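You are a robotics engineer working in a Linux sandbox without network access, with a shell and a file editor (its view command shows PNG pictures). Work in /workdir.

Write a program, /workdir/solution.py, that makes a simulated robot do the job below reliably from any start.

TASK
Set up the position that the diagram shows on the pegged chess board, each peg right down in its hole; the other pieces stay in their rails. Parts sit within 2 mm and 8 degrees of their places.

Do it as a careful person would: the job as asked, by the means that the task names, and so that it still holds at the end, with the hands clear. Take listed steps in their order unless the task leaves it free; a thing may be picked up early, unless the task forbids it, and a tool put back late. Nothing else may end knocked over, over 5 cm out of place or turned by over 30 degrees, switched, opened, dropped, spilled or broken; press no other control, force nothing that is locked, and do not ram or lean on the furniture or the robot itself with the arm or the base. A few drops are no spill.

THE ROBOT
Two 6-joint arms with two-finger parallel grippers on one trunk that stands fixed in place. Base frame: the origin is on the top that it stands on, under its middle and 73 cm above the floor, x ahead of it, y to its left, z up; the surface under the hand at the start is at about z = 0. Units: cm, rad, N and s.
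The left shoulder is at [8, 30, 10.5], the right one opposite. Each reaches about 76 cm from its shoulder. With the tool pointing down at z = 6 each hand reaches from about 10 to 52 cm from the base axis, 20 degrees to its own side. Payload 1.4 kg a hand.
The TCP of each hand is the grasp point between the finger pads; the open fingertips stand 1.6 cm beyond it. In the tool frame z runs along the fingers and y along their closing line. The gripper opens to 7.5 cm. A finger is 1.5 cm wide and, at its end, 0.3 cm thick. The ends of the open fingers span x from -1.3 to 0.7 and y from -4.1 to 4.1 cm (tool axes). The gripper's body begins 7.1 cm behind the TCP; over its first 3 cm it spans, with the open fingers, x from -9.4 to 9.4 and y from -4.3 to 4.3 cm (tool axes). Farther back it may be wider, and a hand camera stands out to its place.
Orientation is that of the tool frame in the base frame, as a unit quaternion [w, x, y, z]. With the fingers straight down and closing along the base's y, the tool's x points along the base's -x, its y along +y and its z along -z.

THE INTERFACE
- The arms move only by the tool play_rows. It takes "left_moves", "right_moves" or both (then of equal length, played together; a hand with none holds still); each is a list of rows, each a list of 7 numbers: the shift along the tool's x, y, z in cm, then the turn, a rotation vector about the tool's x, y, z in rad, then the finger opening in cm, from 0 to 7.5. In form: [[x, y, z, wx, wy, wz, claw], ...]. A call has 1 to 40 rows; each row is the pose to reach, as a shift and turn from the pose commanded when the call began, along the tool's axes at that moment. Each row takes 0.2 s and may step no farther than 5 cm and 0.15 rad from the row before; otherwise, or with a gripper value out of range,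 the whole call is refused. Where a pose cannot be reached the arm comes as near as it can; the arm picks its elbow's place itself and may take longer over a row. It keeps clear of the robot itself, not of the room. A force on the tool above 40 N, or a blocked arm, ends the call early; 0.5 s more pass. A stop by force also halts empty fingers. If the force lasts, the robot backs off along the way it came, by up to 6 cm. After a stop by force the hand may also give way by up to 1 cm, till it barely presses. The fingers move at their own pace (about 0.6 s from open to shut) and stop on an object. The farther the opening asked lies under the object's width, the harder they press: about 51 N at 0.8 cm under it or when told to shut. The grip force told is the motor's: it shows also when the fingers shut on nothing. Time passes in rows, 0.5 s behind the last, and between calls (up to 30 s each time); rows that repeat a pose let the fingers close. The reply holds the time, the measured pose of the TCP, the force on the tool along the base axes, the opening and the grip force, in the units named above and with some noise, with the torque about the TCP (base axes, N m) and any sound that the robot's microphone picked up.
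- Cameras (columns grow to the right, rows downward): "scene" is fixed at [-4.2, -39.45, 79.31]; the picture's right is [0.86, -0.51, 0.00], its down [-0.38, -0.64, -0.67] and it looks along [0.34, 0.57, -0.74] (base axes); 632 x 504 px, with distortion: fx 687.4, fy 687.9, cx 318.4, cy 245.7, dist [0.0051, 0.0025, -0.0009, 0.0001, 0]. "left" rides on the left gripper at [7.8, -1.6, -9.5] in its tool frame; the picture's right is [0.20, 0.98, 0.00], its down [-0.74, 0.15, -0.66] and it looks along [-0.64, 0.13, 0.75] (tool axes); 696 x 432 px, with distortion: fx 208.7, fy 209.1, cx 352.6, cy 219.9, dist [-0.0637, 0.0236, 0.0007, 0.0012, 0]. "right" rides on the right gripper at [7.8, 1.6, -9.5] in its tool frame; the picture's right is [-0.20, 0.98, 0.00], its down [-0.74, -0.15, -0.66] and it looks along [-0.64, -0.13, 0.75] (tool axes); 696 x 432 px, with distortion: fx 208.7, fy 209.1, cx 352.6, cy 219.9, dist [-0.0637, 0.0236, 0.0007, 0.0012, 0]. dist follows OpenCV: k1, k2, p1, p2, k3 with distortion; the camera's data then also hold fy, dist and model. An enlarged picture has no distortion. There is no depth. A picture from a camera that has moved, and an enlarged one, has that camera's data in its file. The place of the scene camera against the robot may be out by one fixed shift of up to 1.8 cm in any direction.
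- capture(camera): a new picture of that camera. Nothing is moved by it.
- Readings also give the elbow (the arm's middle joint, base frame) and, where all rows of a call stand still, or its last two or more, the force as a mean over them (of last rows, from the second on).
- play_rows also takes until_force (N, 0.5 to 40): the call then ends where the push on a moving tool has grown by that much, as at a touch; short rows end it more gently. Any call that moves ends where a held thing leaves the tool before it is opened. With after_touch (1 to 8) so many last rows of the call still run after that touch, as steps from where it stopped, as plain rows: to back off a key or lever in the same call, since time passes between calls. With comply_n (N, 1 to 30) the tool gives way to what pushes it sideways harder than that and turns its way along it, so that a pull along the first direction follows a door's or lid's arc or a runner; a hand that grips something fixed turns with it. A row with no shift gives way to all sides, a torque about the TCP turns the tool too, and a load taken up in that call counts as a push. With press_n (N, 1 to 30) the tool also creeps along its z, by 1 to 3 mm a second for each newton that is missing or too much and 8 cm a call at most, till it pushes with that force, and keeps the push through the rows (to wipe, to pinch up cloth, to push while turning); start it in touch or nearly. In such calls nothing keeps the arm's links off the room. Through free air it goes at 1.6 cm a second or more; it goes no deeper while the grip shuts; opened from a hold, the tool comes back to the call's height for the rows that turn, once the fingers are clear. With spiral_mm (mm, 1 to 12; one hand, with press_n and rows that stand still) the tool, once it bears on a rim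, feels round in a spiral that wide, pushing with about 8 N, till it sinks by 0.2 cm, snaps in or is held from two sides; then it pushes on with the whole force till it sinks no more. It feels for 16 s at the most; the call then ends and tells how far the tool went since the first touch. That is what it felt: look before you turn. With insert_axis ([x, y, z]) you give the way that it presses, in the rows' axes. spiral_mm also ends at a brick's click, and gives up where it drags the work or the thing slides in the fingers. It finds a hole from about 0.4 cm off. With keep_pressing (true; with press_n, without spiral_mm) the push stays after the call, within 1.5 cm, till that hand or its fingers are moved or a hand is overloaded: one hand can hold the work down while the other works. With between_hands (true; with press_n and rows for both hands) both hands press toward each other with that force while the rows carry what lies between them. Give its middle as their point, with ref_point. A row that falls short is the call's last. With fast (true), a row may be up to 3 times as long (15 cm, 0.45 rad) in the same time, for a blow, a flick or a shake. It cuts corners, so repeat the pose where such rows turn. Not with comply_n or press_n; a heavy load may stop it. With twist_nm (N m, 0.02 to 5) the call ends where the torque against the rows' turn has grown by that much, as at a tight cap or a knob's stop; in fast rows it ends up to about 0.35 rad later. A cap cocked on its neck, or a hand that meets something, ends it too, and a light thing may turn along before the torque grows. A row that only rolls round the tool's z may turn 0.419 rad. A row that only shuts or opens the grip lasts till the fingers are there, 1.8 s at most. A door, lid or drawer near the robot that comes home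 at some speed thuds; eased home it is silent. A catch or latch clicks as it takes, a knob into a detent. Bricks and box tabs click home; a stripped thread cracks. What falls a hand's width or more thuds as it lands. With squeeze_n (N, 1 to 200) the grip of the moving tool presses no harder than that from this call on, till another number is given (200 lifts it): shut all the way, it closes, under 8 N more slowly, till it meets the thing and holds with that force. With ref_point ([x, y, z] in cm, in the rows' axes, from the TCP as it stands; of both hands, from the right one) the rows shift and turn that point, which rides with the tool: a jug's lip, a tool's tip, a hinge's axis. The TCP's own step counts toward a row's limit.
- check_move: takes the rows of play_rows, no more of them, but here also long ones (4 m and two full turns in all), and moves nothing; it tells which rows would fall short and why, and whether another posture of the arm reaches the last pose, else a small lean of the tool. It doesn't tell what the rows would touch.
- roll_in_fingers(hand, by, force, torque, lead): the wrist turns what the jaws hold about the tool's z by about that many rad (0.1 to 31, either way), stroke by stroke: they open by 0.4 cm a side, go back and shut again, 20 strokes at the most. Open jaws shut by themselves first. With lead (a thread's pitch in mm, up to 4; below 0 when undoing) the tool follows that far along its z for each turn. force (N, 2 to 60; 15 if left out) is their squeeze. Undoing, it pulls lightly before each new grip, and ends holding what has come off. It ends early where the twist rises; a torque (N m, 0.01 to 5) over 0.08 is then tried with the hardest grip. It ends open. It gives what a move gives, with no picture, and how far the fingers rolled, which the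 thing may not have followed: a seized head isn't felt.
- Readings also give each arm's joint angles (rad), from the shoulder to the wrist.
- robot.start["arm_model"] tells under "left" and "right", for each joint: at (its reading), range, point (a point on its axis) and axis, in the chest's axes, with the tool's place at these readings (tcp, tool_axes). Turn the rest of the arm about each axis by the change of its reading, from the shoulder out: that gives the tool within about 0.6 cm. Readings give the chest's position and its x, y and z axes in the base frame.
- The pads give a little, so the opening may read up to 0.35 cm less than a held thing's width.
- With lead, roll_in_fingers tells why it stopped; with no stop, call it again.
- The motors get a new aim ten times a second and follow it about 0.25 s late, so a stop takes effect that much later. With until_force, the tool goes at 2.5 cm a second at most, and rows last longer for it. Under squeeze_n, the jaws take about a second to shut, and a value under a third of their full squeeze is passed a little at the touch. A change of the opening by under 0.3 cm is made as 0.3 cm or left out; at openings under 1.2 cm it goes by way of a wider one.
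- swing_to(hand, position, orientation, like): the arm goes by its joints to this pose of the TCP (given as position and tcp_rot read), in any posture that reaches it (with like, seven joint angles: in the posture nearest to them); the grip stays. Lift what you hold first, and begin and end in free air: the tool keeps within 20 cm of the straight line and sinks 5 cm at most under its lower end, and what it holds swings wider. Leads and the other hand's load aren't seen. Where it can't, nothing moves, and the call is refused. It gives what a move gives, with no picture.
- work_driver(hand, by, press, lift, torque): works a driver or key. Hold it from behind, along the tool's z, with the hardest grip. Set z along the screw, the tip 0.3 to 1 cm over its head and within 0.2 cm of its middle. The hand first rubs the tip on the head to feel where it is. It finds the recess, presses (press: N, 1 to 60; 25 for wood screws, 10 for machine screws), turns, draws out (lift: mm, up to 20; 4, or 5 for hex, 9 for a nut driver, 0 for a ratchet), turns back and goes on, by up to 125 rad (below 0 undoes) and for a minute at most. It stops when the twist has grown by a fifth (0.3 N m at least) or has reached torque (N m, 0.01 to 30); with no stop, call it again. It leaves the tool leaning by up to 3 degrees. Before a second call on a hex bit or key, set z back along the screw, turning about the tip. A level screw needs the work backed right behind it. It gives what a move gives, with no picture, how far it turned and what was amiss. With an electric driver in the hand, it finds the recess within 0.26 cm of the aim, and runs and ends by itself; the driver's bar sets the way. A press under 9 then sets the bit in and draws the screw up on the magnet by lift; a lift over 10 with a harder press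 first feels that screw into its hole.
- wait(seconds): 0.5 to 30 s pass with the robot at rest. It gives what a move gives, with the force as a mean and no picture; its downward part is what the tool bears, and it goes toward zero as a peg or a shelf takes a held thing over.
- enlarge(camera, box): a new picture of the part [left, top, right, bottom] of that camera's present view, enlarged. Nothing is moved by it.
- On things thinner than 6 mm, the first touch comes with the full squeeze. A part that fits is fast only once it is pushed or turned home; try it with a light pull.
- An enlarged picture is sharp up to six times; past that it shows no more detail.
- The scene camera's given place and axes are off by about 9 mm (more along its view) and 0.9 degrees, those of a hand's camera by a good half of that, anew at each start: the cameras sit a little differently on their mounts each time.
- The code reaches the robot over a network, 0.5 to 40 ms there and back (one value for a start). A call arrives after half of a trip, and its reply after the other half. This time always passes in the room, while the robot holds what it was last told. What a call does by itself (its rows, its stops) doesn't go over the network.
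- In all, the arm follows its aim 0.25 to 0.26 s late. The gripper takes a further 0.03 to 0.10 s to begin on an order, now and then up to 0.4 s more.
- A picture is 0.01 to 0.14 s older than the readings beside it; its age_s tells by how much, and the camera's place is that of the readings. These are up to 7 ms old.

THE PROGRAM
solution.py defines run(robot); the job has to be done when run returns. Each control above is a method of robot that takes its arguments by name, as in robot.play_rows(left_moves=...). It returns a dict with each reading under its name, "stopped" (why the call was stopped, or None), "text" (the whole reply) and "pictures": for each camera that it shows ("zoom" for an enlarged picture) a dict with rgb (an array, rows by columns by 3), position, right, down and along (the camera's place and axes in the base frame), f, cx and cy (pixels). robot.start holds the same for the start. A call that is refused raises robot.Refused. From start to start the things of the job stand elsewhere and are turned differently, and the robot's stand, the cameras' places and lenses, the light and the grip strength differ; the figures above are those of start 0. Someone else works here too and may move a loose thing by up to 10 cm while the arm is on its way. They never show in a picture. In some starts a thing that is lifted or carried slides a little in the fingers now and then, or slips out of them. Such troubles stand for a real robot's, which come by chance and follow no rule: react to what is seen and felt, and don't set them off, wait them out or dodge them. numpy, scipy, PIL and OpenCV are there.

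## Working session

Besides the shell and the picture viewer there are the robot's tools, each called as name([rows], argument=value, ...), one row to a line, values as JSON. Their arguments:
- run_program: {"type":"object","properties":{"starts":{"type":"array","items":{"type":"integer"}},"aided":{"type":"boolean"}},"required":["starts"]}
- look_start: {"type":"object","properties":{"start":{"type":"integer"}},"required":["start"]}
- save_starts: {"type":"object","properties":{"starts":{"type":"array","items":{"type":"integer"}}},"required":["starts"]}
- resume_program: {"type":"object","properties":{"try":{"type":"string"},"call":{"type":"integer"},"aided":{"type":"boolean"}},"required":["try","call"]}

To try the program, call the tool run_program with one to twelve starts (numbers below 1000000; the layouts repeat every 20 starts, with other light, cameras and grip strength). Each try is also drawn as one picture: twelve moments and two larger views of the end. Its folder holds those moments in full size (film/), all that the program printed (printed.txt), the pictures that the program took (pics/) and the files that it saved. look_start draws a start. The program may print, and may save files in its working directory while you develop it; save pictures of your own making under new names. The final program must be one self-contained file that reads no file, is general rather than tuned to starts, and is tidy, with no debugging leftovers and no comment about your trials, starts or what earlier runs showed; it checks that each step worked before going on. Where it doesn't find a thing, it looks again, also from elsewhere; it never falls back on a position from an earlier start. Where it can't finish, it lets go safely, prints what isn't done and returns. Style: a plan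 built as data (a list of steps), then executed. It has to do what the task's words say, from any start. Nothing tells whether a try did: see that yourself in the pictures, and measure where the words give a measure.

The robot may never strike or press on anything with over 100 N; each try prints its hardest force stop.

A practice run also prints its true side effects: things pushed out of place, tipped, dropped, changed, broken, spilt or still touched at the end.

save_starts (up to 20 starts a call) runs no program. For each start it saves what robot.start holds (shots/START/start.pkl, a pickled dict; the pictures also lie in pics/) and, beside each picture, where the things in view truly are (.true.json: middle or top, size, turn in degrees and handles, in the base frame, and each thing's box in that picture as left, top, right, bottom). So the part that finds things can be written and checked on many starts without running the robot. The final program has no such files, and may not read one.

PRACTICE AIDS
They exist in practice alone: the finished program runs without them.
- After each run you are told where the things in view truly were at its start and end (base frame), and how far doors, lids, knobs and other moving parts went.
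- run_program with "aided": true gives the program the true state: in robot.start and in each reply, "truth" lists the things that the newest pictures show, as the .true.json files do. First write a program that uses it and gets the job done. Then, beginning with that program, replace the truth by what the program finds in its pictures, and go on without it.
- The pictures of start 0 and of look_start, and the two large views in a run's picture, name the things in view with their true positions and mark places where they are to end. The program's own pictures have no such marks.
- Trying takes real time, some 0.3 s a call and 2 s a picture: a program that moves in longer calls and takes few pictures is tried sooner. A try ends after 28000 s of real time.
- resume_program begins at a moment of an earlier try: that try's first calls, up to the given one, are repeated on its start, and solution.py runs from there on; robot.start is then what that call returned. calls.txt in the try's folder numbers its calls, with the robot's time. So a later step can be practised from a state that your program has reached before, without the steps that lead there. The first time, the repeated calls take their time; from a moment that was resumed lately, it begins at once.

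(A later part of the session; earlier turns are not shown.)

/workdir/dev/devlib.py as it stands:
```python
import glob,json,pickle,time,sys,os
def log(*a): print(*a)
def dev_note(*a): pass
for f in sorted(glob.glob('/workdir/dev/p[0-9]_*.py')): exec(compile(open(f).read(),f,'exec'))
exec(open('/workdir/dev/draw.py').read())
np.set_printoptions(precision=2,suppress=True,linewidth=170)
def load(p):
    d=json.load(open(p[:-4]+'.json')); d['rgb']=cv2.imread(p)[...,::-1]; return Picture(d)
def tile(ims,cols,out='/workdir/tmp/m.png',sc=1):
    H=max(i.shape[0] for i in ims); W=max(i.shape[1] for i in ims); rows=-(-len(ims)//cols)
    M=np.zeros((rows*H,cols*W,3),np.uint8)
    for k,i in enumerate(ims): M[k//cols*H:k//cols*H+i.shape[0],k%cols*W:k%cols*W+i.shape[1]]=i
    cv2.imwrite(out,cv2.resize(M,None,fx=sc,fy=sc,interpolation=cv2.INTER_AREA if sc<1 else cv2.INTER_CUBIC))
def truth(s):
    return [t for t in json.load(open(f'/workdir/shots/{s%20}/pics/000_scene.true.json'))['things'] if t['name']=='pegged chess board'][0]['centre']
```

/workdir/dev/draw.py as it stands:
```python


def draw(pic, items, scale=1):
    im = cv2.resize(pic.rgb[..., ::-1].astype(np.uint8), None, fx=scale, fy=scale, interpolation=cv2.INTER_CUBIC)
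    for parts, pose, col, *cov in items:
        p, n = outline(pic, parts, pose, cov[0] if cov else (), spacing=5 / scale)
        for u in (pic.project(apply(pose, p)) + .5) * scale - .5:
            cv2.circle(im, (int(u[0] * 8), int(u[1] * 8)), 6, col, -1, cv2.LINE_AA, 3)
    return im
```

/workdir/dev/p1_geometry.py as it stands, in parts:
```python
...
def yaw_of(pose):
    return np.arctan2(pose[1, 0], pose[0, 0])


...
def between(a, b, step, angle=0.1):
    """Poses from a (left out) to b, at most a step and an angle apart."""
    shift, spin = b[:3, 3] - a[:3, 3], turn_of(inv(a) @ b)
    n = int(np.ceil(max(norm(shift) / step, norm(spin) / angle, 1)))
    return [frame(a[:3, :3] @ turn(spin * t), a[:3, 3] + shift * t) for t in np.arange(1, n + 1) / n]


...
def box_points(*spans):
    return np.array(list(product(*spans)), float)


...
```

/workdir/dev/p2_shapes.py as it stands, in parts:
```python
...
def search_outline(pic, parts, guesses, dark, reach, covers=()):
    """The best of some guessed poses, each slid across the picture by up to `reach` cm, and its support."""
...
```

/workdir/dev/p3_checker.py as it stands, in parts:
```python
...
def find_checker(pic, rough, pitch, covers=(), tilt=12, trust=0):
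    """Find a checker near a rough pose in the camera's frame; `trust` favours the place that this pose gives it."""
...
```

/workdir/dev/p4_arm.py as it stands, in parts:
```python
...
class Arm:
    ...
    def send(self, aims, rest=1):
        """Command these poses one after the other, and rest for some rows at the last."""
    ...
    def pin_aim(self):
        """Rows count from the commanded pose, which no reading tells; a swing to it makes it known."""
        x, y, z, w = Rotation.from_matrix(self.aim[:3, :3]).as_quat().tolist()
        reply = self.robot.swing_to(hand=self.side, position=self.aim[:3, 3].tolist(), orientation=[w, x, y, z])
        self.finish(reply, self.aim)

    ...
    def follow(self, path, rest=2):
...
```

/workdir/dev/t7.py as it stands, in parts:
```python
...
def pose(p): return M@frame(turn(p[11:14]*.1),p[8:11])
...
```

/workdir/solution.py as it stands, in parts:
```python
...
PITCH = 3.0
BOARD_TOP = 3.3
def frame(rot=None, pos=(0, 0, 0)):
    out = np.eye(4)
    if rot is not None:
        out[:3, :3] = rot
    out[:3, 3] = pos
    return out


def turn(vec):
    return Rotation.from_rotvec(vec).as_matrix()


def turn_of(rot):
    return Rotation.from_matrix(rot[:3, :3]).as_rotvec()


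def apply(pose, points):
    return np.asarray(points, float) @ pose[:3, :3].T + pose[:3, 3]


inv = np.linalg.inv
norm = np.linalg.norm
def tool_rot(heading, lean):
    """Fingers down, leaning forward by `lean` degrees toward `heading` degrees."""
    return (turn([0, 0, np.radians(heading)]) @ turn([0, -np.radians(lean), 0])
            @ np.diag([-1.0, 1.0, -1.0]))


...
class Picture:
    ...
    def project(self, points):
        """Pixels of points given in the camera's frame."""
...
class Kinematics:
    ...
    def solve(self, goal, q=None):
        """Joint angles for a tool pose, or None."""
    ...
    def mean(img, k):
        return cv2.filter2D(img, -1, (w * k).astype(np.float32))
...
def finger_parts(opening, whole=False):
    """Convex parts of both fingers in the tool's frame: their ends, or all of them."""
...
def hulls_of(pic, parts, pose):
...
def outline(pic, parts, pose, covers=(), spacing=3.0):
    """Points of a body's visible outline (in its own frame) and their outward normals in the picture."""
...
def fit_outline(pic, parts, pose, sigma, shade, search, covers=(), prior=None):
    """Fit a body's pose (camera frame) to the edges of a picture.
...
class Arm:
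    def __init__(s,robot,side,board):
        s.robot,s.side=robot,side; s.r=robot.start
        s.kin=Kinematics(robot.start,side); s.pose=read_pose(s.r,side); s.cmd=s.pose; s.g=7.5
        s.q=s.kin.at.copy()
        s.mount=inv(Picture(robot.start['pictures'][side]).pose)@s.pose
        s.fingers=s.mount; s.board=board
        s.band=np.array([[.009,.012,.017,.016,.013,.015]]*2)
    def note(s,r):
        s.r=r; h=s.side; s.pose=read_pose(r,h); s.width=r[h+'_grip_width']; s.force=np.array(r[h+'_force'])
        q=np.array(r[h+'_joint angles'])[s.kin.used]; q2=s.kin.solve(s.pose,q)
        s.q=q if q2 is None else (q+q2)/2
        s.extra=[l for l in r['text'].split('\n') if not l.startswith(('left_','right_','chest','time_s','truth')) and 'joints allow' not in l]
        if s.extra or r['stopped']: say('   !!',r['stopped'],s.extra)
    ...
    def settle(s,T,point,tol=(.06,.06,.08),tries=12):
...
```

View /workdir/tmp/m.png

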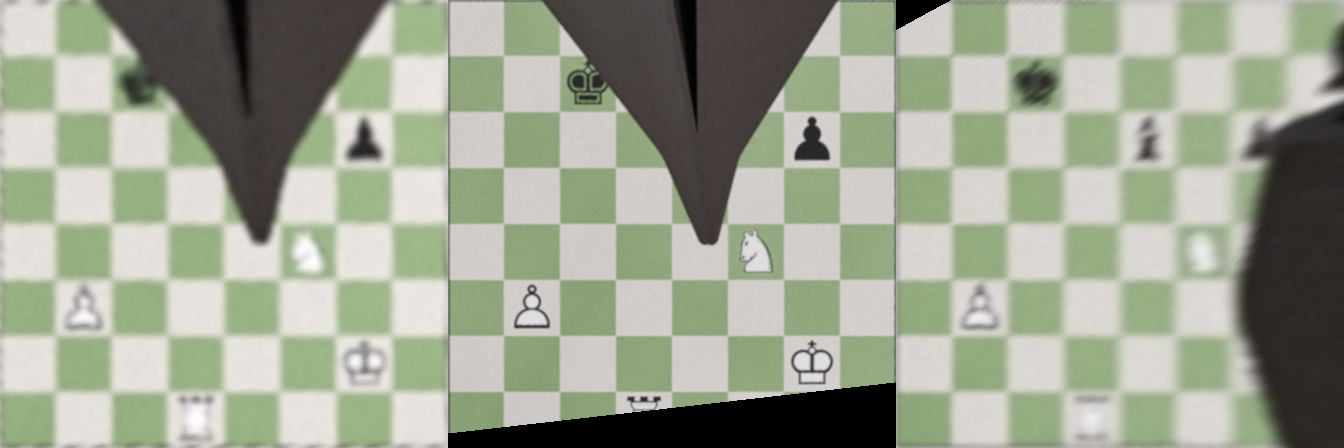

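```bash
cd /workdir/dev; cat > p5_hand.py <<'E'


# ---------------------------------------------------------------- hands that steer by their cameras

@dataclass(eq=False)
class Piece:
    colour: str
    kind: str
    pose: np.ndarray
    hole: str = None

    def __str__(self):
        return f"the {self.colour} {self.kind}"


def standing(hole, yaw=0.0):
    return frame(turn(UP * yaw), HOLES[hole])


def fingertips_at(point, heading, lean):
    rot = tool_rot(heading, lean)
    return frame(rot, point - rot @ FINGERTIP)


class Hand(Arm):
    """An arm whose places are those of its true fingers in the board's frame."""

    def __init__(self, robot, side):
        super().__init__(robot, side)
        self.sign = SIDES[side]
        self.lens = Picture(robot.start["pictures"][side])
        self.fingers = inv(self.lens.pose) @ self.pose  # the tool in the camera's frame
        self.piece = self.held = None  # what it holds, and its pose in the tool's frame
        self.assume(frame(None, (35, 0, BOARD_TOP)))

    def assume(self, board):
        self.board, self.twist, self.fixes = board, board[:3, :3], []

    @property
    def place(self):
        return frame(self.twist.T @ self.pose[:3, :3], apply(inv(self.board), self.pose[:3, 3]))

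    @property
    def view(self):
        """The board in the camera's frame."""
        return self.fingers @ inv(self.place)

    def reading_at(self, place):
        return frame(self.twist @ place[:3, :3], apply(self.board, place[:3, 3]))

    def locate(self, place):
        """Tie the present readings to a seen place. Their errors in place and in turn are kept apart."""
        twist = self.pose[:3, :3] @ place[:3, :3].T
        moved = norm(place[:3, 3] - self.place[:3, 3]) > 3.5 or abs(yaw_of(twist @ self.twist.T)) > .12
        log("    look", self.side, "tip", apply(place, FINGERTIP), "jump", place[:3, 3] - self.place[:3, 3], np.degrees(turn_of(twist @ self.twist.T)), "F", self.force, "w", self.width)  #D
        self.fixes = ([] if moved else self.fixes[-30:]) + [(complex(*place[:2, 3]), complex(*self.pose[:2, 3]))]
        seen, read = (np.array(self.fixes) - np.mean(self.fixes, 0)).T
        level = turn(UP * np.angle(np.vdot(seen, read) + 100 * np.exp(1j * yaw_of(twist))))
        self.board, self.twist = frame(level, self.pose[:3, 3] - level @ place[:3, 3]), twist
        return moved

    def move(self, *places, step=2.5):
        path = [self.place]
        for place in places:
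            path += between(path[-1], place, step)
        self.follow([self.reading_at(place) for place in path[1:]])

    def adjust(self, place, point, slack):
        self.settle(self.reading_at(place), point, slack)

    def covers(self, pic):
        parts = finger_parts(self.width, FINGER[:3]) + finger_parts(self.width, FINGER[2:]) + [PALM]
        return hulls_of(pic, parts, self.fingers)

    def capture(self):
        reply = self.robot.capture(camera=self.side)
        self.note(reply)
        dev_pic(self, reply, self.side)  #D
        return Picture(reply["pictures"][self.side])

    def close_up(self, points, margin):
        """An enlarged picture of points in the camera's frame, with a margin in cm."""
        pixels, size = self.lens.project(points), self.lens.size
        spare = margin * self.lens.f / max(points[:, 2].min(), 5)
        low, high = pixels.min(0) - spare, pixels.max(0) + spare
        span = size * np.clip(((high - low) / size).max(), 1 / 5, 1)
        corner = np.clip((low + high - span) / 2, 0, size - span)
        reply = self.robot.enlarge(camera=self.side, box=np.r_[corner, corner + span].astype(int).tolist())
        self.note(reply)
        dev_pic(self, reply, "zoom")  #D
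        return Picture(reply["pictures"]["zoom"])

    def see_board(self, trust):
        """The hand's place as a new picture shows it, or None."""
        pic = self.capture()
        found = find_checker(pic, self.view, PITCH, self.covers(pic), trust=trust)
        log("    crossings", found and len(found.points))  #D
        return None if found is None else inv(found.pose) @ self.fingers

    def find_fingers(self):
        """Measure where the open fingers are in the camera's frame; tells whether they were seen well."""
        tips = finger_parts(self.width, FINGER[:3])
        pic = self.close_up(apply(self.fingers, np.vstack(tips)), .6)
        covers = hulls_of(pic, finger_parts(self.width, FINGER[2:]), self.fingers)
        ray = apply(self.fingers, FINGERTIP) / norm(apply(self.fingers, FINGERTIP))
        guesses = [frame(None, ray * depth) @ self.fingers for depth in np.arange(-.8, .9, .2)]
        guess, _ = search_outline(pic, tips, guesses, True, .9, covers)
        covers = hulls_of(pic, finger_parts(self.width, FINGER[2:]), guess)
        fingers, share = fit_outline(pic, tips, guess, True, [.01] * 3 + [.6] * 3, covers, self.fingers)
        log("  fingers", self.side, (inv(self.fingers) @ fingers)[:3, 3], np.degrees(turn_of(inv(self.fingers) @ fingers)), "share %.2f %.2f" % (share, _))  #D
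        dev_fit(pic, tips, fingers, covers, f"fingers {share:.2f}")  #D
        if share > .4:
            place = self.place @ inv(self.fingers) @ fingers
            self.fingers, self.fixes = fingers, []
            self.locate(place)
        return share > .4
E
cat > dev_head.py <<'E'
import pickle, time, traceback
np.set_printoptions(precision=2, suppress=True, linewidth=170)
LOG = open('log.txt', 'w'); REC = []; JOINTS = []; FITS = []; NOW = [0, 0]
def log(*a): print('%5.0f' % NOW[0], *a, file=LOG, flush=True)
def dev_note(arm, r):
    arm.force = np.array(r[arm.side + '_force']); NOW[0] = r['time_s']
    if hasattr(arm, 'aim'):
        JOINTS.append((arm.side, r['time_s'], arm.q, arm.aim, arm.force, np.array(r[arm.side + '_moment']), arm.width))
    extra = [l for l in r['text'].split('\n') if not l.startswith(('left_', 'right_', 'chest', 'time_s', 'truth')) and 'stops so far' not in l and 'joints allow' not in l and l.strip()]
    if extra or r['stopped']: log('   !!', r['stopped'], extra)
def dev_pic(hand, r, name):
    d = dict(r['pictures'][name]); d['rgb'] = cv2.imencode('.jpg', np.asarray(d['rgb']), [1, 97])[1]
    REC.append(dict(name=name, side=hand.side, t=r['time_s'], pic=d, view=hand.view, fingers=hand.fingers, width=hand.width, held=hand.held, truth=r.get('truth')))
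def dev_fit(pic, parts, pose, covers, tag):
    im = pic.rgb[..., ::-1].astype(np.uint8).copy()
    p, n = outline(pic, parts, pose, covers, spacing=6)
    for u in pic.project(apply(pose, p)):
        cv2.circle(im, (int(u[0] * 8), int(u[1] * 8)), 9, (255, 0, 255), -1, cv2.LINE_AA, 3)
    cv2.putText(im, '%d t%.0f %s' % (len(FITS), NOW[0], tag), (4, 24), 0, .8, (0, 255, 0), 2)
    FITS.append(cv2.resize(im, None, fx=.5, fy=.5, interpolation=cv2.INTER_AREA))
def dev_end():
    pickle.dump(dict(rec=REC, joints=JOINTS), open('rec.pkl', 'wb'))
    for k in range(0, len(FITS), 30):
        ims = FITS[k:k + 30]; H = max(i.shape[0] for i in ims); W = max(i.shape[1] for i in ims)
        M = np.zeros((-(-len(ims) // 5) * H, 5 * W, 3), np.uint8)
        for j, i in enumerate(ims): M[j // 5 * H:j // 5 * H + i.shape[0], j % 5 * W:j % 5 * W + i.shape[1]] = i
        cv2.imwrite('fits%d.jpg' % (k // 30), M)
E
cat > e5.py <<'E'


def run(robot):
    t0 = time.time()
    try:
        hands = [Hand(robot, s) for s in SIDES]
        for h in hands:
            h.send(between(h.pose, frame(tool_rot(0, 20), h.pose[:3, 3] + (-2, 0, 6)), 2.5))
            h.pin_aim()
        for h in hands:
            h.follow(between(h.pose, frame(tool_rot(-40 * h.sign, 20), (30, 17 * h.sign, 19)), 3))
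            p = h.see_board(0)
            if p is not None: h.locate(p)
            h.move(fingertips_at(np.array([0, 3 * h.sign, 11]), -35 * h.sign, 25))
            p = h.see_board(4)
            if p is not None: h.locate(p)
            h.find_fingers()
            if h.sign > 0:
                h.move(fingertips_at(np.array([0, 6, 28]), -10, 52), step=3)
                pic = h.capture()
                rough = frame(turn([0, -np.radians(60), 0]), [25, 0, 11])
                r = find_checker(pic, h.view @ rough, DIAGRAM_PITCH, h.covers(pic), tilt=30)
                log('card', r and (len(r.points), (inv(h.view) @ r.pose)[:3, 2:].T))
                if r: h.close_up(apply(r.pose, box_points((-12.8, 12.8), (-12.8, 12.8), (0,))), 1)
            h.move(fingertips_at(np.array([0, 22 * h.sign, 12]), -85 * h.sign, 42), step=3)
            p = h.see_board(4)
            if p is not None: h.locate(p)
            seats = np.array(list(RAILS[h.side].values()))
            for part in (seats[:3], seats[3:]):
                h.close_up(apply(h.view, np.vstack([part, part + UP * 5.8])), 1.6)
            # the knight from its side
            k = seats[5 if h.sign > 0 else 3]
            h.move(fingertips_at(k + (-1, 0, 8.5), -5 * h.sign, 40), step=3)
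            p = h.see_board(4)
            if p is not None: h.locate(p)
            h.close_up(apply(h.view, [k, k + UP * 4.3]), 1.4)
            h.follow(between(h.pose, frame(tool_rot(20 * h.sign, 25), (33, 40 * h.sign, 20)), 3))
    except Exception:
        traceback.print_exc()
    log('real', t0, time.time())
    dev_end()
E
cat > build.py <<'E'
import glob,sys,re
"""build.py dev|final [extra files replacing the job]"""
mode=sys.argv[1]; parts=sorted(glob.glob('/workdir/dev/p[0-9]_*.py'))
if len(sys.argv)>2: parts=[p for p in parts if not p.endswith('_run.py')]+sys.argv[2:]
src=[open(p).read() for p in parts]
if mode=='dev': src.insert(1,'\n\n'+open('/workdir/dev/dev_head.py').read())
s=''.join(src)
if mode=='final': s=''.join(l for l in s.splitlines(True) if not l.rstrip().endswith('#D'))
compile(s,'s','exec'); open('/workdir/solution.py','w').write(s); print(len(s.splitlines()),'lines')
E
sed -i 's/^def dev_note(\*a): pass/def dev_note(arm,*a): arm.force=0\ndef dev_pic(*a): pass\ndef dev_fit(*a): pass/' devlib.py
cat > t11.py <<'E'
exec(open('devlib.py').read())
class R: pass
for s in (0,12,4,8):
    r=R(); r.start=pickle.load(open(f'../shots/{s}/start.pkl','rb'))
    for side in SIDES:
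        h=Hand(r,side); h.assume(frame(None,[*truth(s)[:2],3.3]))
        k=list(RAILS[side].values())[5 if h.sign>0 else 3]
        P=[frame(tool_rot(0, 20), h.pose[:3, 3] + (-2, 0, 6)),frame(tool_rot(-40 * h.sign, 20), (30, 17 * h.sign, 19))]+[h.reading_at(p) for p in (fingertips_at(np.array([0, 3 * h.sign, 11]), -35 * h.sign, 25),fingertips_at(np.array([0, 6, 28]), -10, 52),fingertips_at(np.array([0, 22 * h.sign, 12]), -85 * h.sign, 42),fingertips_at(k + (-1, 0, 8.5), -5 * h.sign, 40))]+[frame(tool_rot(20 * h.sign, 25), (33, 40 * h.sign, 20))]
        if h.sign<0: del P[3]
        o=[]
        for a,b in zip([h.pose]+P,P):
            o.append(''.join('.' if h.kin.solve(p,None,.035) is not None else 'X' for p in between(a,b,4,.2)))
        print(s,side,o)
E
python t11.py
```

```text
0 left ['..', '....', '..', '.....', '.....XX', 'X......', '....']
0 right ['..', '....', '......', '.....', '.......', '........']
12 left ['..', '....', '.......', '.....', '.......', '.......', '........']
12 right ['..', '....', '..', '....X', '.......', '....']
4 left ['..', '....', '.....', '.....', '.......', '.......', '.......']
4 right ['..', '....', '...', '....X', '.......', '.....']
8 left ['..', '....', '...', '.....', '......X', '.......', '.....']
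8 right ['..', '....', '.....', '.....', '.......', '.......']
```

```bash
cd /workdir/dev; python - <<'E'
s=open('p5_hand.py').read()
s=s.replace('''    def move(self, *places''','''    def reaches(self, place, reserve=1.5):
        """Whether the arm gets there with some cm in hand, outward and upward."""
        goal = self.reading_at(place)
        bearing = self.kin.bearing(goal[:3, 3])
        beyond = frame(None, reserve * np.array([np.cos(bearing), np.sin(bearing), .5])) @ goal
        q = self.kin.solve(beyond, None, .08)
        return q is not None and self.kin.solve(goal, q, .08) is not None

    def move(self, *places''')
open('p5_hand.py','w').write(s)
s=open('e5.py').read()
s=s.replace("h.move(fingertips_at(np.array([0, 22 * h.sign, 12]), -85 * h.sign, 42), step=3)","h.move(next(p for p in (fingertips_at(np.array([x, 21 * h.sign, 11]), -a * h.sign, 40) for a, x in ((80, 1), (65, 3), (55, 5))) if h.reaches(p)), step=3)")
open('e5.py','w').write(s)
s=open('t11.py').read()
s=s.replace("fingertips_at(np.array([0, 22 * h.sign, 12]), -85 * h.sign, 42)","next(p for p in (fingertips_at(np.array([x, 21 * h.sign, 11]), -a * h.sign, 40) for a, x in ((80, 1), (65, 3), (55, 5))) if h.reaches(p))")
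s=s.replace("print(s,side,o)","print(s,side,o,np.degrees(yaw_of(P[-3]))+180)")
open('t11.py','w').write(s)
E
python t11.py; python build.py dev e5.py
```

```text
0 left ['..', '....', '..', '.....', '......', '......', '....'] 295.0
0 right ['..', '....', '......', '.....', '.......', '........'] 79.99999999999999
12 left ['..', '....', '.......', '.....', '.......', '.......', '........'] 280.0
12 right ['..', '....', '..', '.....', '......', '....'] 64.99999999999997
4 left ['..', '....', '.....', '.....', '.......', '.......', '.......'] 280.0
4 right ['..', '....', '...', '.....', '.......', '.....'] 79.99999999999999
8 left ['..', '....', '...', '.....', '.......', '.......', '.....'] 280.0
8 right ['..', '....', '.....', '.....', '.......', '.......'] 79.99999999999999
800 lines
```

run_program(starts=[0,6,12,4,8,16], aided=true)

```text
start 0: the program ran to its end; ended at 7 s after 6 calls; force stops 0; side effects: none; picture: runs/007_start0/film.png
truly, at the start (base frame, cm): pegged chess board middle [31.7, 10.0, 2.1], turned -90.0 degrees; pegged white rook middle [20.2, 29.1, 4.5], turned -90.0 degrees; pegged white pawn middle [29.4, 29.1, 4.2], turned -90.0 degrees; pegged white king middle [34.0, 31.9, 5.6], turned -90.0 degrees; pegged white knight middle [43.2, 31.8, 4.8], turned -90.0 degrees; pegged black bishop middle [20.2, -11.9, 4.9], turned 90.0 degrees; pegged black king middle [29.4, -11.9, 5.6], turned 90.0 degrees; pegged black pawn middle [38.6, -11.9, 4.2], turned 90.0 degrees; pegged white bishop middle [38.6, 29.1, 4.9], turned -90.0 degrees; peg rail middle [31.7, 30.5, 2.0], turned -90.0 degrees; pegged white queen middle [24.8, 31.9, 5.1], turned -90.0 degrees; pegged black queen middle [43.2, -9.1, 5.1],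 turned 90.0 degrees; pegged black knight middle [34.0, -9.0, 4.8], turned 90.0 degrees; peg rail middle [31.7, -10.5, 2.0], turned -90.0 degrees; chess project board middle [32.2, 10.0, 0.5], turned -90.0 degrees; pegged black rook middle [24.8, -9.1, 4.5], turned 90.0 degrees
truly, at the end (base frame, cm): pegged chess board middle [31.7, 10.0, 2.1], turned -90.0 degrees; pegged white rook middle [20.2, 29.1, 4.5], turned -90.0 degrees; pegged white pawn middle [29.4, 29.1, 4.2], turned -90.0 degrees; pegged white king middle [34.0, 31.9, 5.6], turned -90.0 degrees; pegged white knight middle [43.2, 31.8, 4.8], turned -90.0 degrees; pegged black bishop middle [20.2, -11.9, 4.9], turned 90.0 degrees; pegged black king middle [29.4, -11.9, 5.6], turned 90.0 degrees; pegged black pawn middle [38.6, -11.9, 4.2], turned 90.0 degrees; chess project board middle [32.2, 10.0, 0.5], turned -90.0 degrees; pegged white bishop middle [38.6, 29.1, 4.9], turned -90.0 degrees; pegged white queen middle [24.8, 31.9, 5.1], turned -90.0 degrees; peg rail middle [31.7, 30.5, 2.0], turned -90.0 degrees; pegged black knight middle [34.0, -9.0, 4.8], turned 90.0 degrees; pegged black queen middle [43.2, -9.1, 5.1], turned 90.0 degrees; peg rail middle [31.7, -10.5, 2.0], turned -90.0 degrees; pegged black rook middle [24.8, -9.1, 4.5], turned 90.0 degrees
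Traceback (most recent call last):
  File "solution.py", line 771, in run
    p = h.see_board(0)
  File "solution.py", line 738, in see_board
    pic = self.capture()
  File "solution.py", line 720, in capture
    self.note(reply)
    ~~~~~~~~~^^^^^^^
  File "solution.py", line 550, in note
    w, x, y, z = reply[f"{self.side}_tcp_rot"]
                 ~~~~~^^^^^^^^^^^^^^^^^^^^^^^^
KeyError: 'left_tcp_rot'

start 6: the program ran to its end; ended at 7 s after 6 calls; force stops 0; side effects: none; picture: runs/007_start6/film.png
truly, at the start (base frame, cm): pegged chess board middle [36.7, 0.0, 2.1], turned -90.0 degrees; pegged white rook middle [25.2, 19.1, 4.5], turned -90.0 degrees; pegged white pawn middle [34.4, 19.1, 4.2], turned -90.0 degrees; pegged white king middle [39.0, 21.9, 5.6], turned -90.0 degrees; pegged white knight middle [48.2, 21.8, 4.8], turned -90.0 degrees; pegged black bishop middle [25.2, -21.9, 4.9], turned 90.0 degrees; pegged black king middle [34.4, -21.9, 5.6], turned 90.0 degrees; pegged black pawn middle [43.6, -21.9, 4.2], turned 90.0 degrees; pegged black knight middle [39.0, -19.0, 4.8], turned 90.0 degrees; pegged white bishop middle [43.6, 19.1, 4.9], turned -90.0 degrees; peg rail middle [36.7, 20.5, 2.0], turned -90.0 degrees; peg rail middle [36.7, -20.5, 2.0], turned -90.0 degrees; pegged white queen middle [29.8, 21.9, 5.1], turned -90.0 degrees; pegged black queen middle [48.2, -19.1, 5.1], turned 90.0 degrees; pegged black rook middle [29.8, -19.1, 4.5], turned 90.0 degrees; chess project board middle [37.2, 0.0, 0.5], turned -90.0 degrees
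truly, at the end (base frame, cm): pegged chess board middle [36.7, 0.0, 2.1], turned -90.0 degrees; pegged white rook middle [25.2, 19.1, 4.5], turned -90.0 degrees; pegged white pawn middle [34.4, 19.1, 4.2], turned -90.0 degrees; pegged white king middle [39.0, 21.9, 5.6], turned -90.0 degrees; pegged white knight middle [48.2, 21.8, 4.8], turned -90.0 degrees; pegged black bishop middle [25.2, -21.9, 4.9], turned 90.0 degrees; pegged black king middle [34.4, -21.9, 5.6], turned 90.0 degrees; pegged black pawn middle [43.6, -21.9, 4.2], turned 90.0 degrees; pegged white queen middle [29.8, 21.9, 5.1], turned -90.0 degrees; pegged black knight middle [39.0, -19.0, 4.8], turned 90.0 degrees; peg rail middle [36.7, 20.5, 2.0], turned -90.0 degrees; pegged white bishop middle [43.6, 19.1, 4.9], turned -90.0 degrees; peg rail middle [36.7, -20.5, 2.0], turned -90.0 degrees; pegged black rook middle [29.8, -19.1, 4.5], turned 90.0 degrees; pegged black queen middle [48.2, -19.1, 5.1], turned 90.0 degrees; chess project board middle [37.2, 0.0, 0.5], turned -90.0 degrees
Traceback (most recent call last):
  File "solution.py", line 771, in run
    p = h.see_board(0)
  File "solution.py", line 738, in see_board
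    pic = self.capture()
  File "solution.py", line 720, in capture
    self.note(reply)
    ~~~~~~~~~^^^^^^^
  File "solution.py", line 550, in note
    w, x, y, z = reply[f"{self.side}_tcp_rot"]
                 ~~~~~^^^^^^^^^^^^^^^^^^^^^^^^
KeyError: 'left_tcp_rot'

start 12: the program ran to its end; ended at 7 s after 6 calls; force stops 0; side effects: none; picture: runs/007_start12/film.png
truly, at the start (base frame, cm): pegged chess board middle [36.7, -10.0, 2.1], turned -90.0 degrees; pegged white rook middle [25.2, 9.1, 4.5], turned -90.0 degrees; pegged white pawn middle [34.4, 9.1, 4.2], turned -90.0 degrees; pegged white king middle [39.0, 11.9, 5.6], turned -90.0 degrees; pegged white knight middle [48.2, 11.8, 4.8], turned -90.0 degrees; pegged black bishop middle [25.2, -31.9, 4.9], turned 90.0 degrees; pegged black king middle [34.4, -31.9, 5.6], turned 90.0 degrees; pegged black pawn middle [43.6, -31.9, 4.2], turned 90.0 degrees; pegged black knight middle [39.0, -29.0, 4.8], turned 90.0 degrees; peg rail middle [36.7, -30.5, 2.0], turned -90.0 degrees; pegged black queen middle [48.2, -29.1, 5.1], turned 90.0 degrees; pegged black rook middle [29.8, -29.1, 4.5], turned 90.0 degrees; pegged white queen middle [29.8, 11.9, 5.1], turned -90.0 degrees; peg rail middle [36.7, 10.5, 2.0], turned -90.0 degrees; pegged white bishop middle [43.6, 9.1, 4.9], turned -90.0 degrees; chess project board middle [37.2, -10.0, 0.5], turned -90.0 degrees
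truly, at the end (base frame, cm): pegged chess board middle [36.7, -10.0, 2.1], turned -90.0 degrees; pegged white rook middle [25.2, 9.1, 4.5], turned -90.0 degrees; pegged white pawn middle [34.4, 9.1, 4.2], turned -90.0 degrees; pegged white king middle [39.0, 11.9, 5.6], turned -90.0 degrees; pegged white knight middle [48.2, 11.8, 4.8], turned -90.0 degrees; pegged black bishop middle [25.2, -31.9, 4.9], turned 90.0 degrees; pegged black king middle [34.4, -31.9, 5.6], turned 90.0 degrees; pegged black pawn middle [43.6, -31.9, 4.2], turned 90.0 degrees; pegged black knight middle [39.0, -29.0, 4.8], turned 90.0 degrees; pegged white queen middle [29.8, 11.9, 5.1], turned -90.0 degrees; pegged black rook middle [29.8, -29.1, 4.5], turned 90.0 degrees; peg rail middle [36.7, -30.5, 2.0], turned -90.0 degrees; pegged black queen middle [48.2, -29.1, 5.1], turned 90.0 degrees; peg rail middle [36.7, 10.5, 2.0], turned -90.0 degrees; pegged white bishop middle [43.6, 9.1, 4.9], turned -90.0 degrees; chess project board middle [37.2, -10.0, 0.5], turned -90.0 degrees
Traceback (most recent call last):
  File "solution.py", line 771, in run
    p = h.see_board(0)
  File "solution.py", line 738, in see_board
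    pic = self.capture()
  File "solution.py", line 720, in capture
    self.note(reply)
    ~~~~~~~~~^^^^^^^
  File "solution.py", line 550, in note
    w, x, y, z = reply[f"{self.side}_tcp_rot"]
                 ~~~~~^^^^^^^^^^^^^^^^^^^^^^^^
KeyError: 'left_tcp_rot'

start 4: the program ran to its end; ended at 7 s after 6 calls; force stops 0; side effects: none; picture: runs/007_start4/film.png
truly, at the start (base frame, cm): pegged chess board middle [31.7, -5.0, 2.1], turned -90.0 degrees; pegged white rook middle [20.2, 14.1, 4.5], turned -90.0 degrees; pegged white pawn middle [29.4, 14.1, 4.2], turned -90.0 degrees; pegged white king middle [34.0, 16.9, 5.6], turned -90.0 degrees; pegged white knight middle [43.2, 16.8, 4.8], turned -90.0 degrees; pegged black bishop middle [20.2, -26.9, 4.9], turned 90.0 degrees; pegged black king middle [29.4, -26.9, 5.6], turned 90.0 degrees; pegged black pawn middle [38.6, -26.9, 4.2], turned 90.0 degrees; pegged black queen middle [43.2, -24.1, 5.1], turned 90.0 degrees; pegged black knight middle [34.0, -24.0, 4.8], turned 90.0 degrees; peg rail middle [31.7, -25.5, 2.0], turned -90.0 degrees; pegged white bishop middle [38.6, 14.1, 4.9], turned -90.0 degrees; pegged black rook middle [24.8, -24.1, 4.5], turned 90.0 degrees; peg rail middle [31.7, 15.5, 2.0], turned -90.0 degrees; pegged white queen middle [24.8, 16.9, 5.1], turned -90.0 degrees; chess project board middle [32.2, -5.0, 0.5], turned -90.0 degrees
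truly, at the end (base frame, cm): pegged chess board middle [31.7, -5.0, 2.1], turned -90.0 degrees; pegged white rook middle [20.2, 14.1, 4.5], turned -90.0 degrees; pegged white pawn middle [29.4, 14.1, 4.2], turned -90.0 degrees; pegged white king middle [34.0, 16.9, 5.6], turned -90.0 degrees; pegged white knight middle [43.2, 16.8, 4.8], turned -90.0 degrees; pegged black bishop middle [20.2, -26.9, 4.9], turned 90.0 degrees; pegged black king middle [29.4, -26.9, 5.6], turned 90.0 degrees; pegged black pawn middle [38.6, -26.9, 4.2], turned 90.0 degrees; pegged white queen middle [24.8, 16.9, 5.1], turned -90.0 degrees; pegged black knight middle [34.0, -24.0, 4.8], turned 90.0 degrees; pegged black queen middle [43.2, -24.1, 5.1], turned 90.0 degrees; peg rail middle [31.7, 15.5, 2.0], turned -90.0 degrees; pegged white bishop middle [38.6, 14.1, 4.9], turned -90.0 degrees; peg rail middle [31.7, -25.5, 2.0], turned -90.0 degrees; pegged black rook middle [24.8, -24.1, 4.5], turned 90.0 degrees; chess project board middle [32.2, -5.0, 0.5], turned -90.0 degrees
Traceback (most recent call last):
  File "solution.py", line 771, in run
    p = h.see_board(0)
  File "solution.py", line 738, in see_board
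    pic = self.capture()
  File "solution.py", line 720, in capture
    self.note(reply)
    ~~~~~~~~~^^^^^^^
  File "solution.py", line 550, in note
    w, x, y, z = reply[f"{self.side}_tcp_rot"]
                 ~~~~~^^^^^^^^^^^^^^^^^^^^^^^^
KeyError: 'left_tcp_rot'

start 8: the program ran to its end; ended at 7 s after 6 calls; force stops 0; side effects: none; picture: runs/007_start8/film.png
truly, at the start (base frame, cm): pegged chess board middle [36.7, 5.0, 2.1], turned -90.0 degrees; pegged white rook middle [25.2, 24.1, 4.5], turned -90.0 degrees; pegged white pawn middle [34.4, 24.1, 4.2], turned -90.0 degrees; pegged white king middle [39.0, 26.9, 5.6], turned -90.0 degrees; pegged white knight middle [48.2, 26.8, 4.8], turned -90.0 degrees; pegged black bishop middle [25.2, -16.9, 4.9], turned 90.0 degrees; pegged black king middle [34.4, -16.9, 5.6], turned 90.0 degrees; pegged black pawn middle [43.6, -16.9, 4.2], turned 90.0 degrees; pegged white bishop middle [43.6, 24.1, 4.9], turned -90.0 degrees; peg rail middle [36.7, 25.5, 2.0], turned -90.0 degrees; pegged white queen middle [29.8, 26.9, 5.1], turned -90.0 degrees; pegged black knight middle [39.0, -14.0, 4.8], turned 90.0 degrees; peg rail middle [36.7, -15.5, 2.0], turned -90.0 degrees; pegged black queen middle [48.2, -14.1, 5.1], turned 90.0 degrees; pegged black rook middle [29.8, -14.1, 4.5], turned 90.0 degrees; chess project board middle [37.2, 5.0, 0.5], turned -90.0 degrees
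truly, at the end (base frame, cm): pegged chess board middle [36.7, 5.0, 2.1], turned -90.0 degrees; pegged white rook middle [25.2, 24.1, 4.5], turned -90.0 degrees; pegged white pawn middle [34.4, 24.1, 4.2], turned -90.0 degrees; pegged white king middle [39.0, 26.9, 5.6], turned -90.0 degrees; pegged white knight middle [48.2, 26.8, 4.8], turned -90.0 degrees; pegged black bishop middle [25.2, -16.9, 4.9], turned 90.0 degrees; pegged black king middle [34.4, -16.9, 5.6], turned 90.0 degrees; pegged black pawn middle [43.6, -16.9, 4.2], turned 90.0 degrees; pegged white queen middle [29.8, 26.9, 5.1], turned -90.0 degrees; pegged black knight middle [39.0, -14.0, 4.8], turned 90.0 degrees; peg rail middle [36.7, 25.5, 2.0], turned -90.0 degrees; peg rail middle [36.7, -15.5, 2.0], turned -90.0 degrees; pegged white bishop middle [43.6, 24.1, 4.9], turned -90.0 degrees; pegged black rook middle [29.8, -14.1, 4.5], turned 90.0 degrees; pegged black queen middle [48.2, -14.1, 5.1], turned 90.0 degrees; chess project board middle [37.2, 5.0, 0.5], turned -90.0 degrees
Traceback (most recent call last):
  File "solution.py", line 771, in run
    p = h.see_board(0)
  File "solution.py", line 738, in see_board
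    pic = self.capture()
  File "solution.py", line 720, in capture
    self.note(reply)
    ~~~~~~~~~^^^^^^^
  File "solution.py", line 550, in note
    w, x, y, z = reply[f"{self.side}_tcp_rot"]
                 ~~~~~^^^^^^^^^^^^^^^^^^^^^^^^
KeyError: 'left_tcp_rot'

start 16: the program ran to its end; ended at 7 s after 6 calls; force stops 0; side effects: none; picture: runs/007_start16/film.png
truly, at the start (base frame, cm): pegged chess board middle [36.7, 0.0, 2.1], turned -90.0 degrees; pegged white rook middle [25.2, 19.1, 4.5], turned -90.0 degrees; pegged white pawn middle [34.4, 19.1, 4.2], turned -90.0 degrees; pegged white king middle [39.0, 21.9, 5.6], turned -90.0 degrees; pegged white knight middle [48.2, 21.8, 4.8], turned -90.0 degrees; pegged black bishop middle [25.2, -21.9, 4.9], turned 90.0 degrees; pegged black king middle [34.4, -21.9, 5.6], turned 90.0 degrees; pegged black pawn middle [43.6, -21.9, 4.2], turned 90.0 degrees; pegged black knight middle [39.0, -19.0, 4.8], turned 90.0 degrees; pegged white bishop middle [43.6, 19.1, 4.9], turned -90.0 degrees; peg rail middle [36.7, 20.5, 2.0], turned -90.0 degrees; peg rail middle [36.7, -20.5, 2.0], turned -90.0 degrees; pegged white queen middle [29.8, 21.9, 5.1], turned -90.0 degrees; pegged black queen middle [48.2, -19.1, 5.1], turned 90.0 degrees; pegged black rook middle [29.8, -19.1, 4.5], turned 90.0 degrees; chess project board middle [37.2, 0.0, 0.5], turned -90.0 degrees
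truly, at the end (base frame, cm): pegged chess board middle [36.7, 0.0, 2.1], turned -90.0 degrees; pegged white rook middle [25.2, 19.1, 4.5], turned -90.0 degrees; pegged white pawn middle [34.4, 19.1, 4.2], turned -90.0 degrees; pegged white king middle [39.0, 21.9, 5.6], turned -90.0 degrees; pegged white knight middle [48.2, 21.8, 4.8], turned -90.0 degrees; pegged black bishop middle [25.2, -21.9, 4.9], turned 90.0 degrees; pegged black king middle [34.4, -21.9, 5.6], turned 90.0 degrees; pegged black pawn middle [43.6, -21.9, 4.2], turned 90.0 degrees; pegged white queen middle [29.8, 21.9, 5.1], turned -90.0 degrees; pegged black knight middle [39.0, -19.0, 4.8], turned 90.0 degrees; peg rail middle [36.7, 20.5, 2.0], turned -90.0 degrees; peg rail middle [36.7, -20.5, 2.0], turned -90.0 degrees; pegged black rook middle [29.8, -19.1, 4.5], turned 90.0 degrees; pegged white bishop middle [43.6, 19.1, 4.9], turned -90.0 degrees; pegged black queen middle [48.2, -19.1, 5.1], turned 90.0 degrees; chess project board middle [37.2, 0.0, 0.5], turned -90.0 degrees
Traceback (most recent call last):
  File "solution.py", line 771, in run
    p = h.see_board(0)
  File "solution.py", line 738, in see_board
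    pic = self.capture()
  File "solution.py", line 720, in capture
    self.note(reply)
    ~~~~~~~~~^^^^^^^
  File "solution.py", line 550, in note
    w, x, y, z = reply[f"{self.side}_tcp_rot"]
                 ~~~~~^^^^^^^^^^^^^^^^^^^^^^^^
KeyError: 'left_tcp_rot'
```

```bash
cd /workdir/dev; python - <<'E'
s=open('p5_hand.py').read()
s=s.replace('''        self.fingers = inv(self.lens.pose) @ self.pose  # the tool in the camera's frame
''','''        self.mount = inv(self.lens.pose) @ self.kin.chest @ self.kin.tool  # the read tool in the camera's frame
        self.fingers = self.mount  # the true one
''')
s=s.replace('''    def capture(self):
        reply = self.robot.capture(camera=self.side)
        self.note(reply)
        dev_pic(self, reply, self.side)  #D
        return Picture(reply["pictures"][self.side])
''','''    def picture(self, data):
        pic = Picture(data)
        self.pose = pic.pose @ self.mount
        dev_pic(self, data)  #D
        return pic

    def capture(self):
        return self.picture(self.robot.capture(camera=self.side)["pictures"][self.side])
''')
s=s.replace('''        self.note(reply)
        dev_pic(self, reply, "zoom")  #D
        return Picture(reply["pictures"]["zoom"])
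''','''        return self.picture(reply["pictures"]["zoom"])
''')
open('p5_hand.py','w').write(s)
s=open('dev_head.py').read()
s=s.replace('''def dev_pic(hand, r, name):
    d = dict(r['pictures'][name]);''','''def dev_pic(hand, d):
    d = dict(d);''').replace("name=name, side=hand.side, t=r['time_s'],","side=hand.side, t=NOW[0],").replace("truth=r.get('truth')","piece=hand.piece and (hand.piece.colour, hand.piece.kind)")
open('dev_head.py','w').write(s)
E
python build.py dev e5.py
```

```text
802 lines
```

run_program(starts=[0,6,12], aided=true)

```text
start 0: the program ran to its end; ended at 37 s after 33 calls; force stops 0; side effects: none; picture: runs/008_start0/film.png
truly, at the start (base frame, cm): pegged chess board middle [31.7, 10.0, 2.1], turned -90.0 degrees; pegged white rook middle [20.2, 29.1, 4.5], turned -90.0 degrees; pegged white pawn middle [29.4, 29.1, 4.2], turned -90.0 degrees; pegged white king middle [34.0, 31.9, 5.6], turned -90.0 degrees; pegged white knight middle [43.2, 31.8, 4.8], turned -90.0 degrees; pegged black bishop middle [20.2, -11.9, 4.9], turned 90.0 degrees; pegged black king middle [29.4, -11.9, 5.6], turned 90.0 degrees; pegged black pawn middle [38.6, -11.9, 4.2], turned 90.0 degrees; pegged white bishop middle [38.6, 29.1, 4.9], turned -90.0 degrees; peg rail middle [31.7, 30.5, 2.0], turned -90.0 degrees; pegged white queen middle [24.8, 31.9, 5.1], turned -90.0 degrees; pegged black queen middle [43.2, -9.1, 5.1], turned 90.0 degrees; pegged black knight middle [34.0, -9.0, 4.8], turned 90.0 degrees; peg rail middle [31.7, -10.5, 2.0], turned -90.0 degrees; chess project board middle [32.2, 10.0, 0.5], turned -90.0 degrees; pegged black rook middle [24.8, -9.1, 4.5], turned 90.0 degrees
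truly, at the end (base frame, cm): pegged chess board middle [31.7, 10.0, 2.1], turned -90.0 degrees; pegged white rook middle [20.2, 29.1, 4.5], turned -90.0 degrees; pegged white pawn middle [29.4, 29.1, 4.2], turned -90.0 degrees; pegged white king middle [34.0, 31.9, 5.6], turned -90.0 degrees; pegged white knight middle [43.2, 31.8, 4.8], turned -90.0 degrees; pegged black bishop middle [20.2, -11.9, 4.9], turned 90.0 degrees; pegged black king middle [29.4, -11.9, 5.6], turned 90.0 degrees; pegged black pawn middle [38.6, -11.9, 4.2], turned 90.0 degrees; pegged white queen middle [24.8, 31.9, 5.1], turned -90.0 degrees; pegged white bishop middle [38.6, 29.1, 4.9], turned -90.0 degrees; peg rail middle [31.7, 30.5, 2.0], turned -90.0 degrees; pegged black knight middle [34.0, -9.0, 4.8], turned 90.0 degrees; peg rail middle [31.7, -10.5, 2.0], turned -90.0 degrees; pegged black rook middle [24.8, -9.1, 4.5], turned 90.0 degrees; pegged black queen middle [43.2, -9.1, 5.1], turned 90.0 degrees; chess project board middle [32.2, 10.0, 0.5], turned -90.0 degrees

start 6: the program ran to its end; ended at 39 s after 33 calls; force stops 0; side effects: none; picture: runs/008_start6/film.png
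truly, at the start (base frame, cm): pegged chess board middle [36.7, 0.0, 2.1], turned -90.0 degrees; pegged white rook middle [25.2, 19.1, 4.5], turned -90.0 degrees; pegged white pawn middle [34.4, 19.1, 4.2], turned -90.0 degrees; pegged white king middle [39.0, 21.9, 5.6], turned -90.0 degrees; pegged white knight middle [48.2, 21.8, 4.8], turned -90.0 degrees; pegged black bishop middle [25.2, -21.9, 4.9], turned 90.0 degrees; pegged black king middle [34.4, -21.9, 5.6], turned 90.0 degrees; pegged black pawn middle [43.6, -21.9, 4.2], turned 90.0 degrees; pegged black knight middle [39.0, -19.0, 4.8], turned 90.0 degrees; pegged white bishop middle [43.6, 19.1, 4.9], turned -90.0 degrees; peg rail middle [36.7, 20.5, 2.0], turned -90.0 degrees; peg rail middle [36.7, -20.5, 2.0], turned -90.0 degrees; pegged white queen middle [29.8, 21.9, 5.1], turned -90.0 degrees; pegged black queen middle [48.2, -19.1, 5.1], turned 90.0 degrees; pegged black rook middle [29.8, -19.1, 4.5], turned 90.0 degrees; chess project board middle [37.2, 0.0, 0.5], turned -90.0 degrees
truly, at the end (base frame, cm): pegged chess board middle [36.7, 0.0, 2.1], turned -90.0 degrees; pegged white rook middle [25.2, 19.1, 4.5], turned -90.0 degrees; pegged white pawn middle [34.4, 19.1, 4.2], turned -90.0 degrees; pegged white king middle [39.0, 21.9, 5.6], turned -90.0 degrees; pegged white knight middle [48.2, 21.8, 4.8], turned -90.0 degrees; pegged black bishop middle [25.2, -21.9, 4.9], turned 90.0 degrees; pegged black king middle [34.4, -21.9, 5.6], turned 90.0 degrees; pegged black pawn middle [43.6, -21.9, 4.2], turned 90.0 degrees; pegged white queen middle [29.8, 21.9, 5.1], turned -90.0 degrees; peg rail middle [36.7, 20.5, 2.0], turned -90.0 degrees; pegged black rook middle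 [29.8, -19.1, 4.5], turned 90.0 degrees; pegged black knight middle [39.0, -19.0, 4.8], turned 90.0 degrees; peg rail middle [36.7, -20.5, 2.0], turned -90.0 degrees; pegged white bishop middle [43.6, 19.1, 4.9], turned -90.0 degrees; pegged black queen middle [48.2, -19.1, 5.1], turned 90.0 degrees; chess project board middle [37.2, 0.0, 0.5], turned -90.0 degrees

start 12: the program ran to its end; ended at 39 s after 33 calls; force stops 0; side effects: none; picture: runs/008_start12/film.png
truly, at the start (base frame, cm): pegged chess board middle [36.7, -10.0, 2.1], turned -90.0 degrees; pegged white rook middle [25.2, 9.1, 4.5], turned -90.0 degrees; pegged white pawn middle [34.4, 9.1, 4.2], turned -90.0 degrees; pegged white king middle [39.0, 11.9, 5.6], turned -90.0 degrees; pegged white knight middle [48.2, 11.8, 4.8], turned -90.0 degrees; pegged black bishop middle [25.2, -31.9, 4.9], turned 90.0 degrees; pegged black king middle [34.4, -31.9, 5.6], turned 90.0 degrees; pegged black pawn middle [43.6, -31.9, 4.2], turned 90.0 degrees; pegged black knight middle [39.0, -29.0, 4.8], turned 90.0 degrees; peg rail middle [36.7, -30.5, 2.0], turned -90.0 degrees; pegged black queen middle [48.2, -29.1, 5.1], turned 90.0 degrees; pegged black rook middle [29.8, -29.1, 4.5], turned 90.0 degrees; pegged white queen middle [29.8, 11.9, 5.1], turned -90.0 degrees; peg rail middle [36.7, 10.5, 2.0], turned -90.0 degrees; pegged white bishop middle [43.6, 9.1, 4.9], turned -90.0 degrees; chess project board middle [37.2, -10.0, 0.5], turned -90.0 degrees
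truly, at the end (base frame, cm): pegged chess board middle [36.7, -10.0, 2.1], turned -90.0 degrees; pegged white rook middle [25.2, 9.1, 4.5], turned -90.0 degrees; pegged white pawn middle [34.4, 9.1, 4.2], turned -90.0 degrees; pegged white king middle [39.0, 11.9, 5.6], turned -90.0 degrees; pegged white knight middle [48.2, 11.8, 4.8], turned -90.0 degrees; pegged black bishop middle [25.2, -31.9, 4.9], turned 90.0 degrees; pegged black king middle [34.4, -31.9, 5.6], turned 90.0 degrees; pegged black pawn middle [43.6, -31.9, 4.2], turned 90.0 degrees; pegged black rook middle [29.8, -29.1, 4.5], turned 90.0 degrees; pegged black knight middle [39.0, -29.0, 4.8], turned 90.0 degrees; peg rail middle [36.7, -30.5, 2.0], turned -90.0 degrees; pegged black queen middle [48.2, -29.1, 5.1], turned 90.0 degrees; pegged white queen middle [29.8, 11.9, 5.1], turned -90.0 degrees; peg rail middle [36.7, 10.5, 2.0], turned -90.0 degrees; pegged white bishop middle [43.6, 9.1, 4.9], turned -90.0 degrees; chess project board middle [37.2, -10.0, 0.5], turned -90.0 degrees
```

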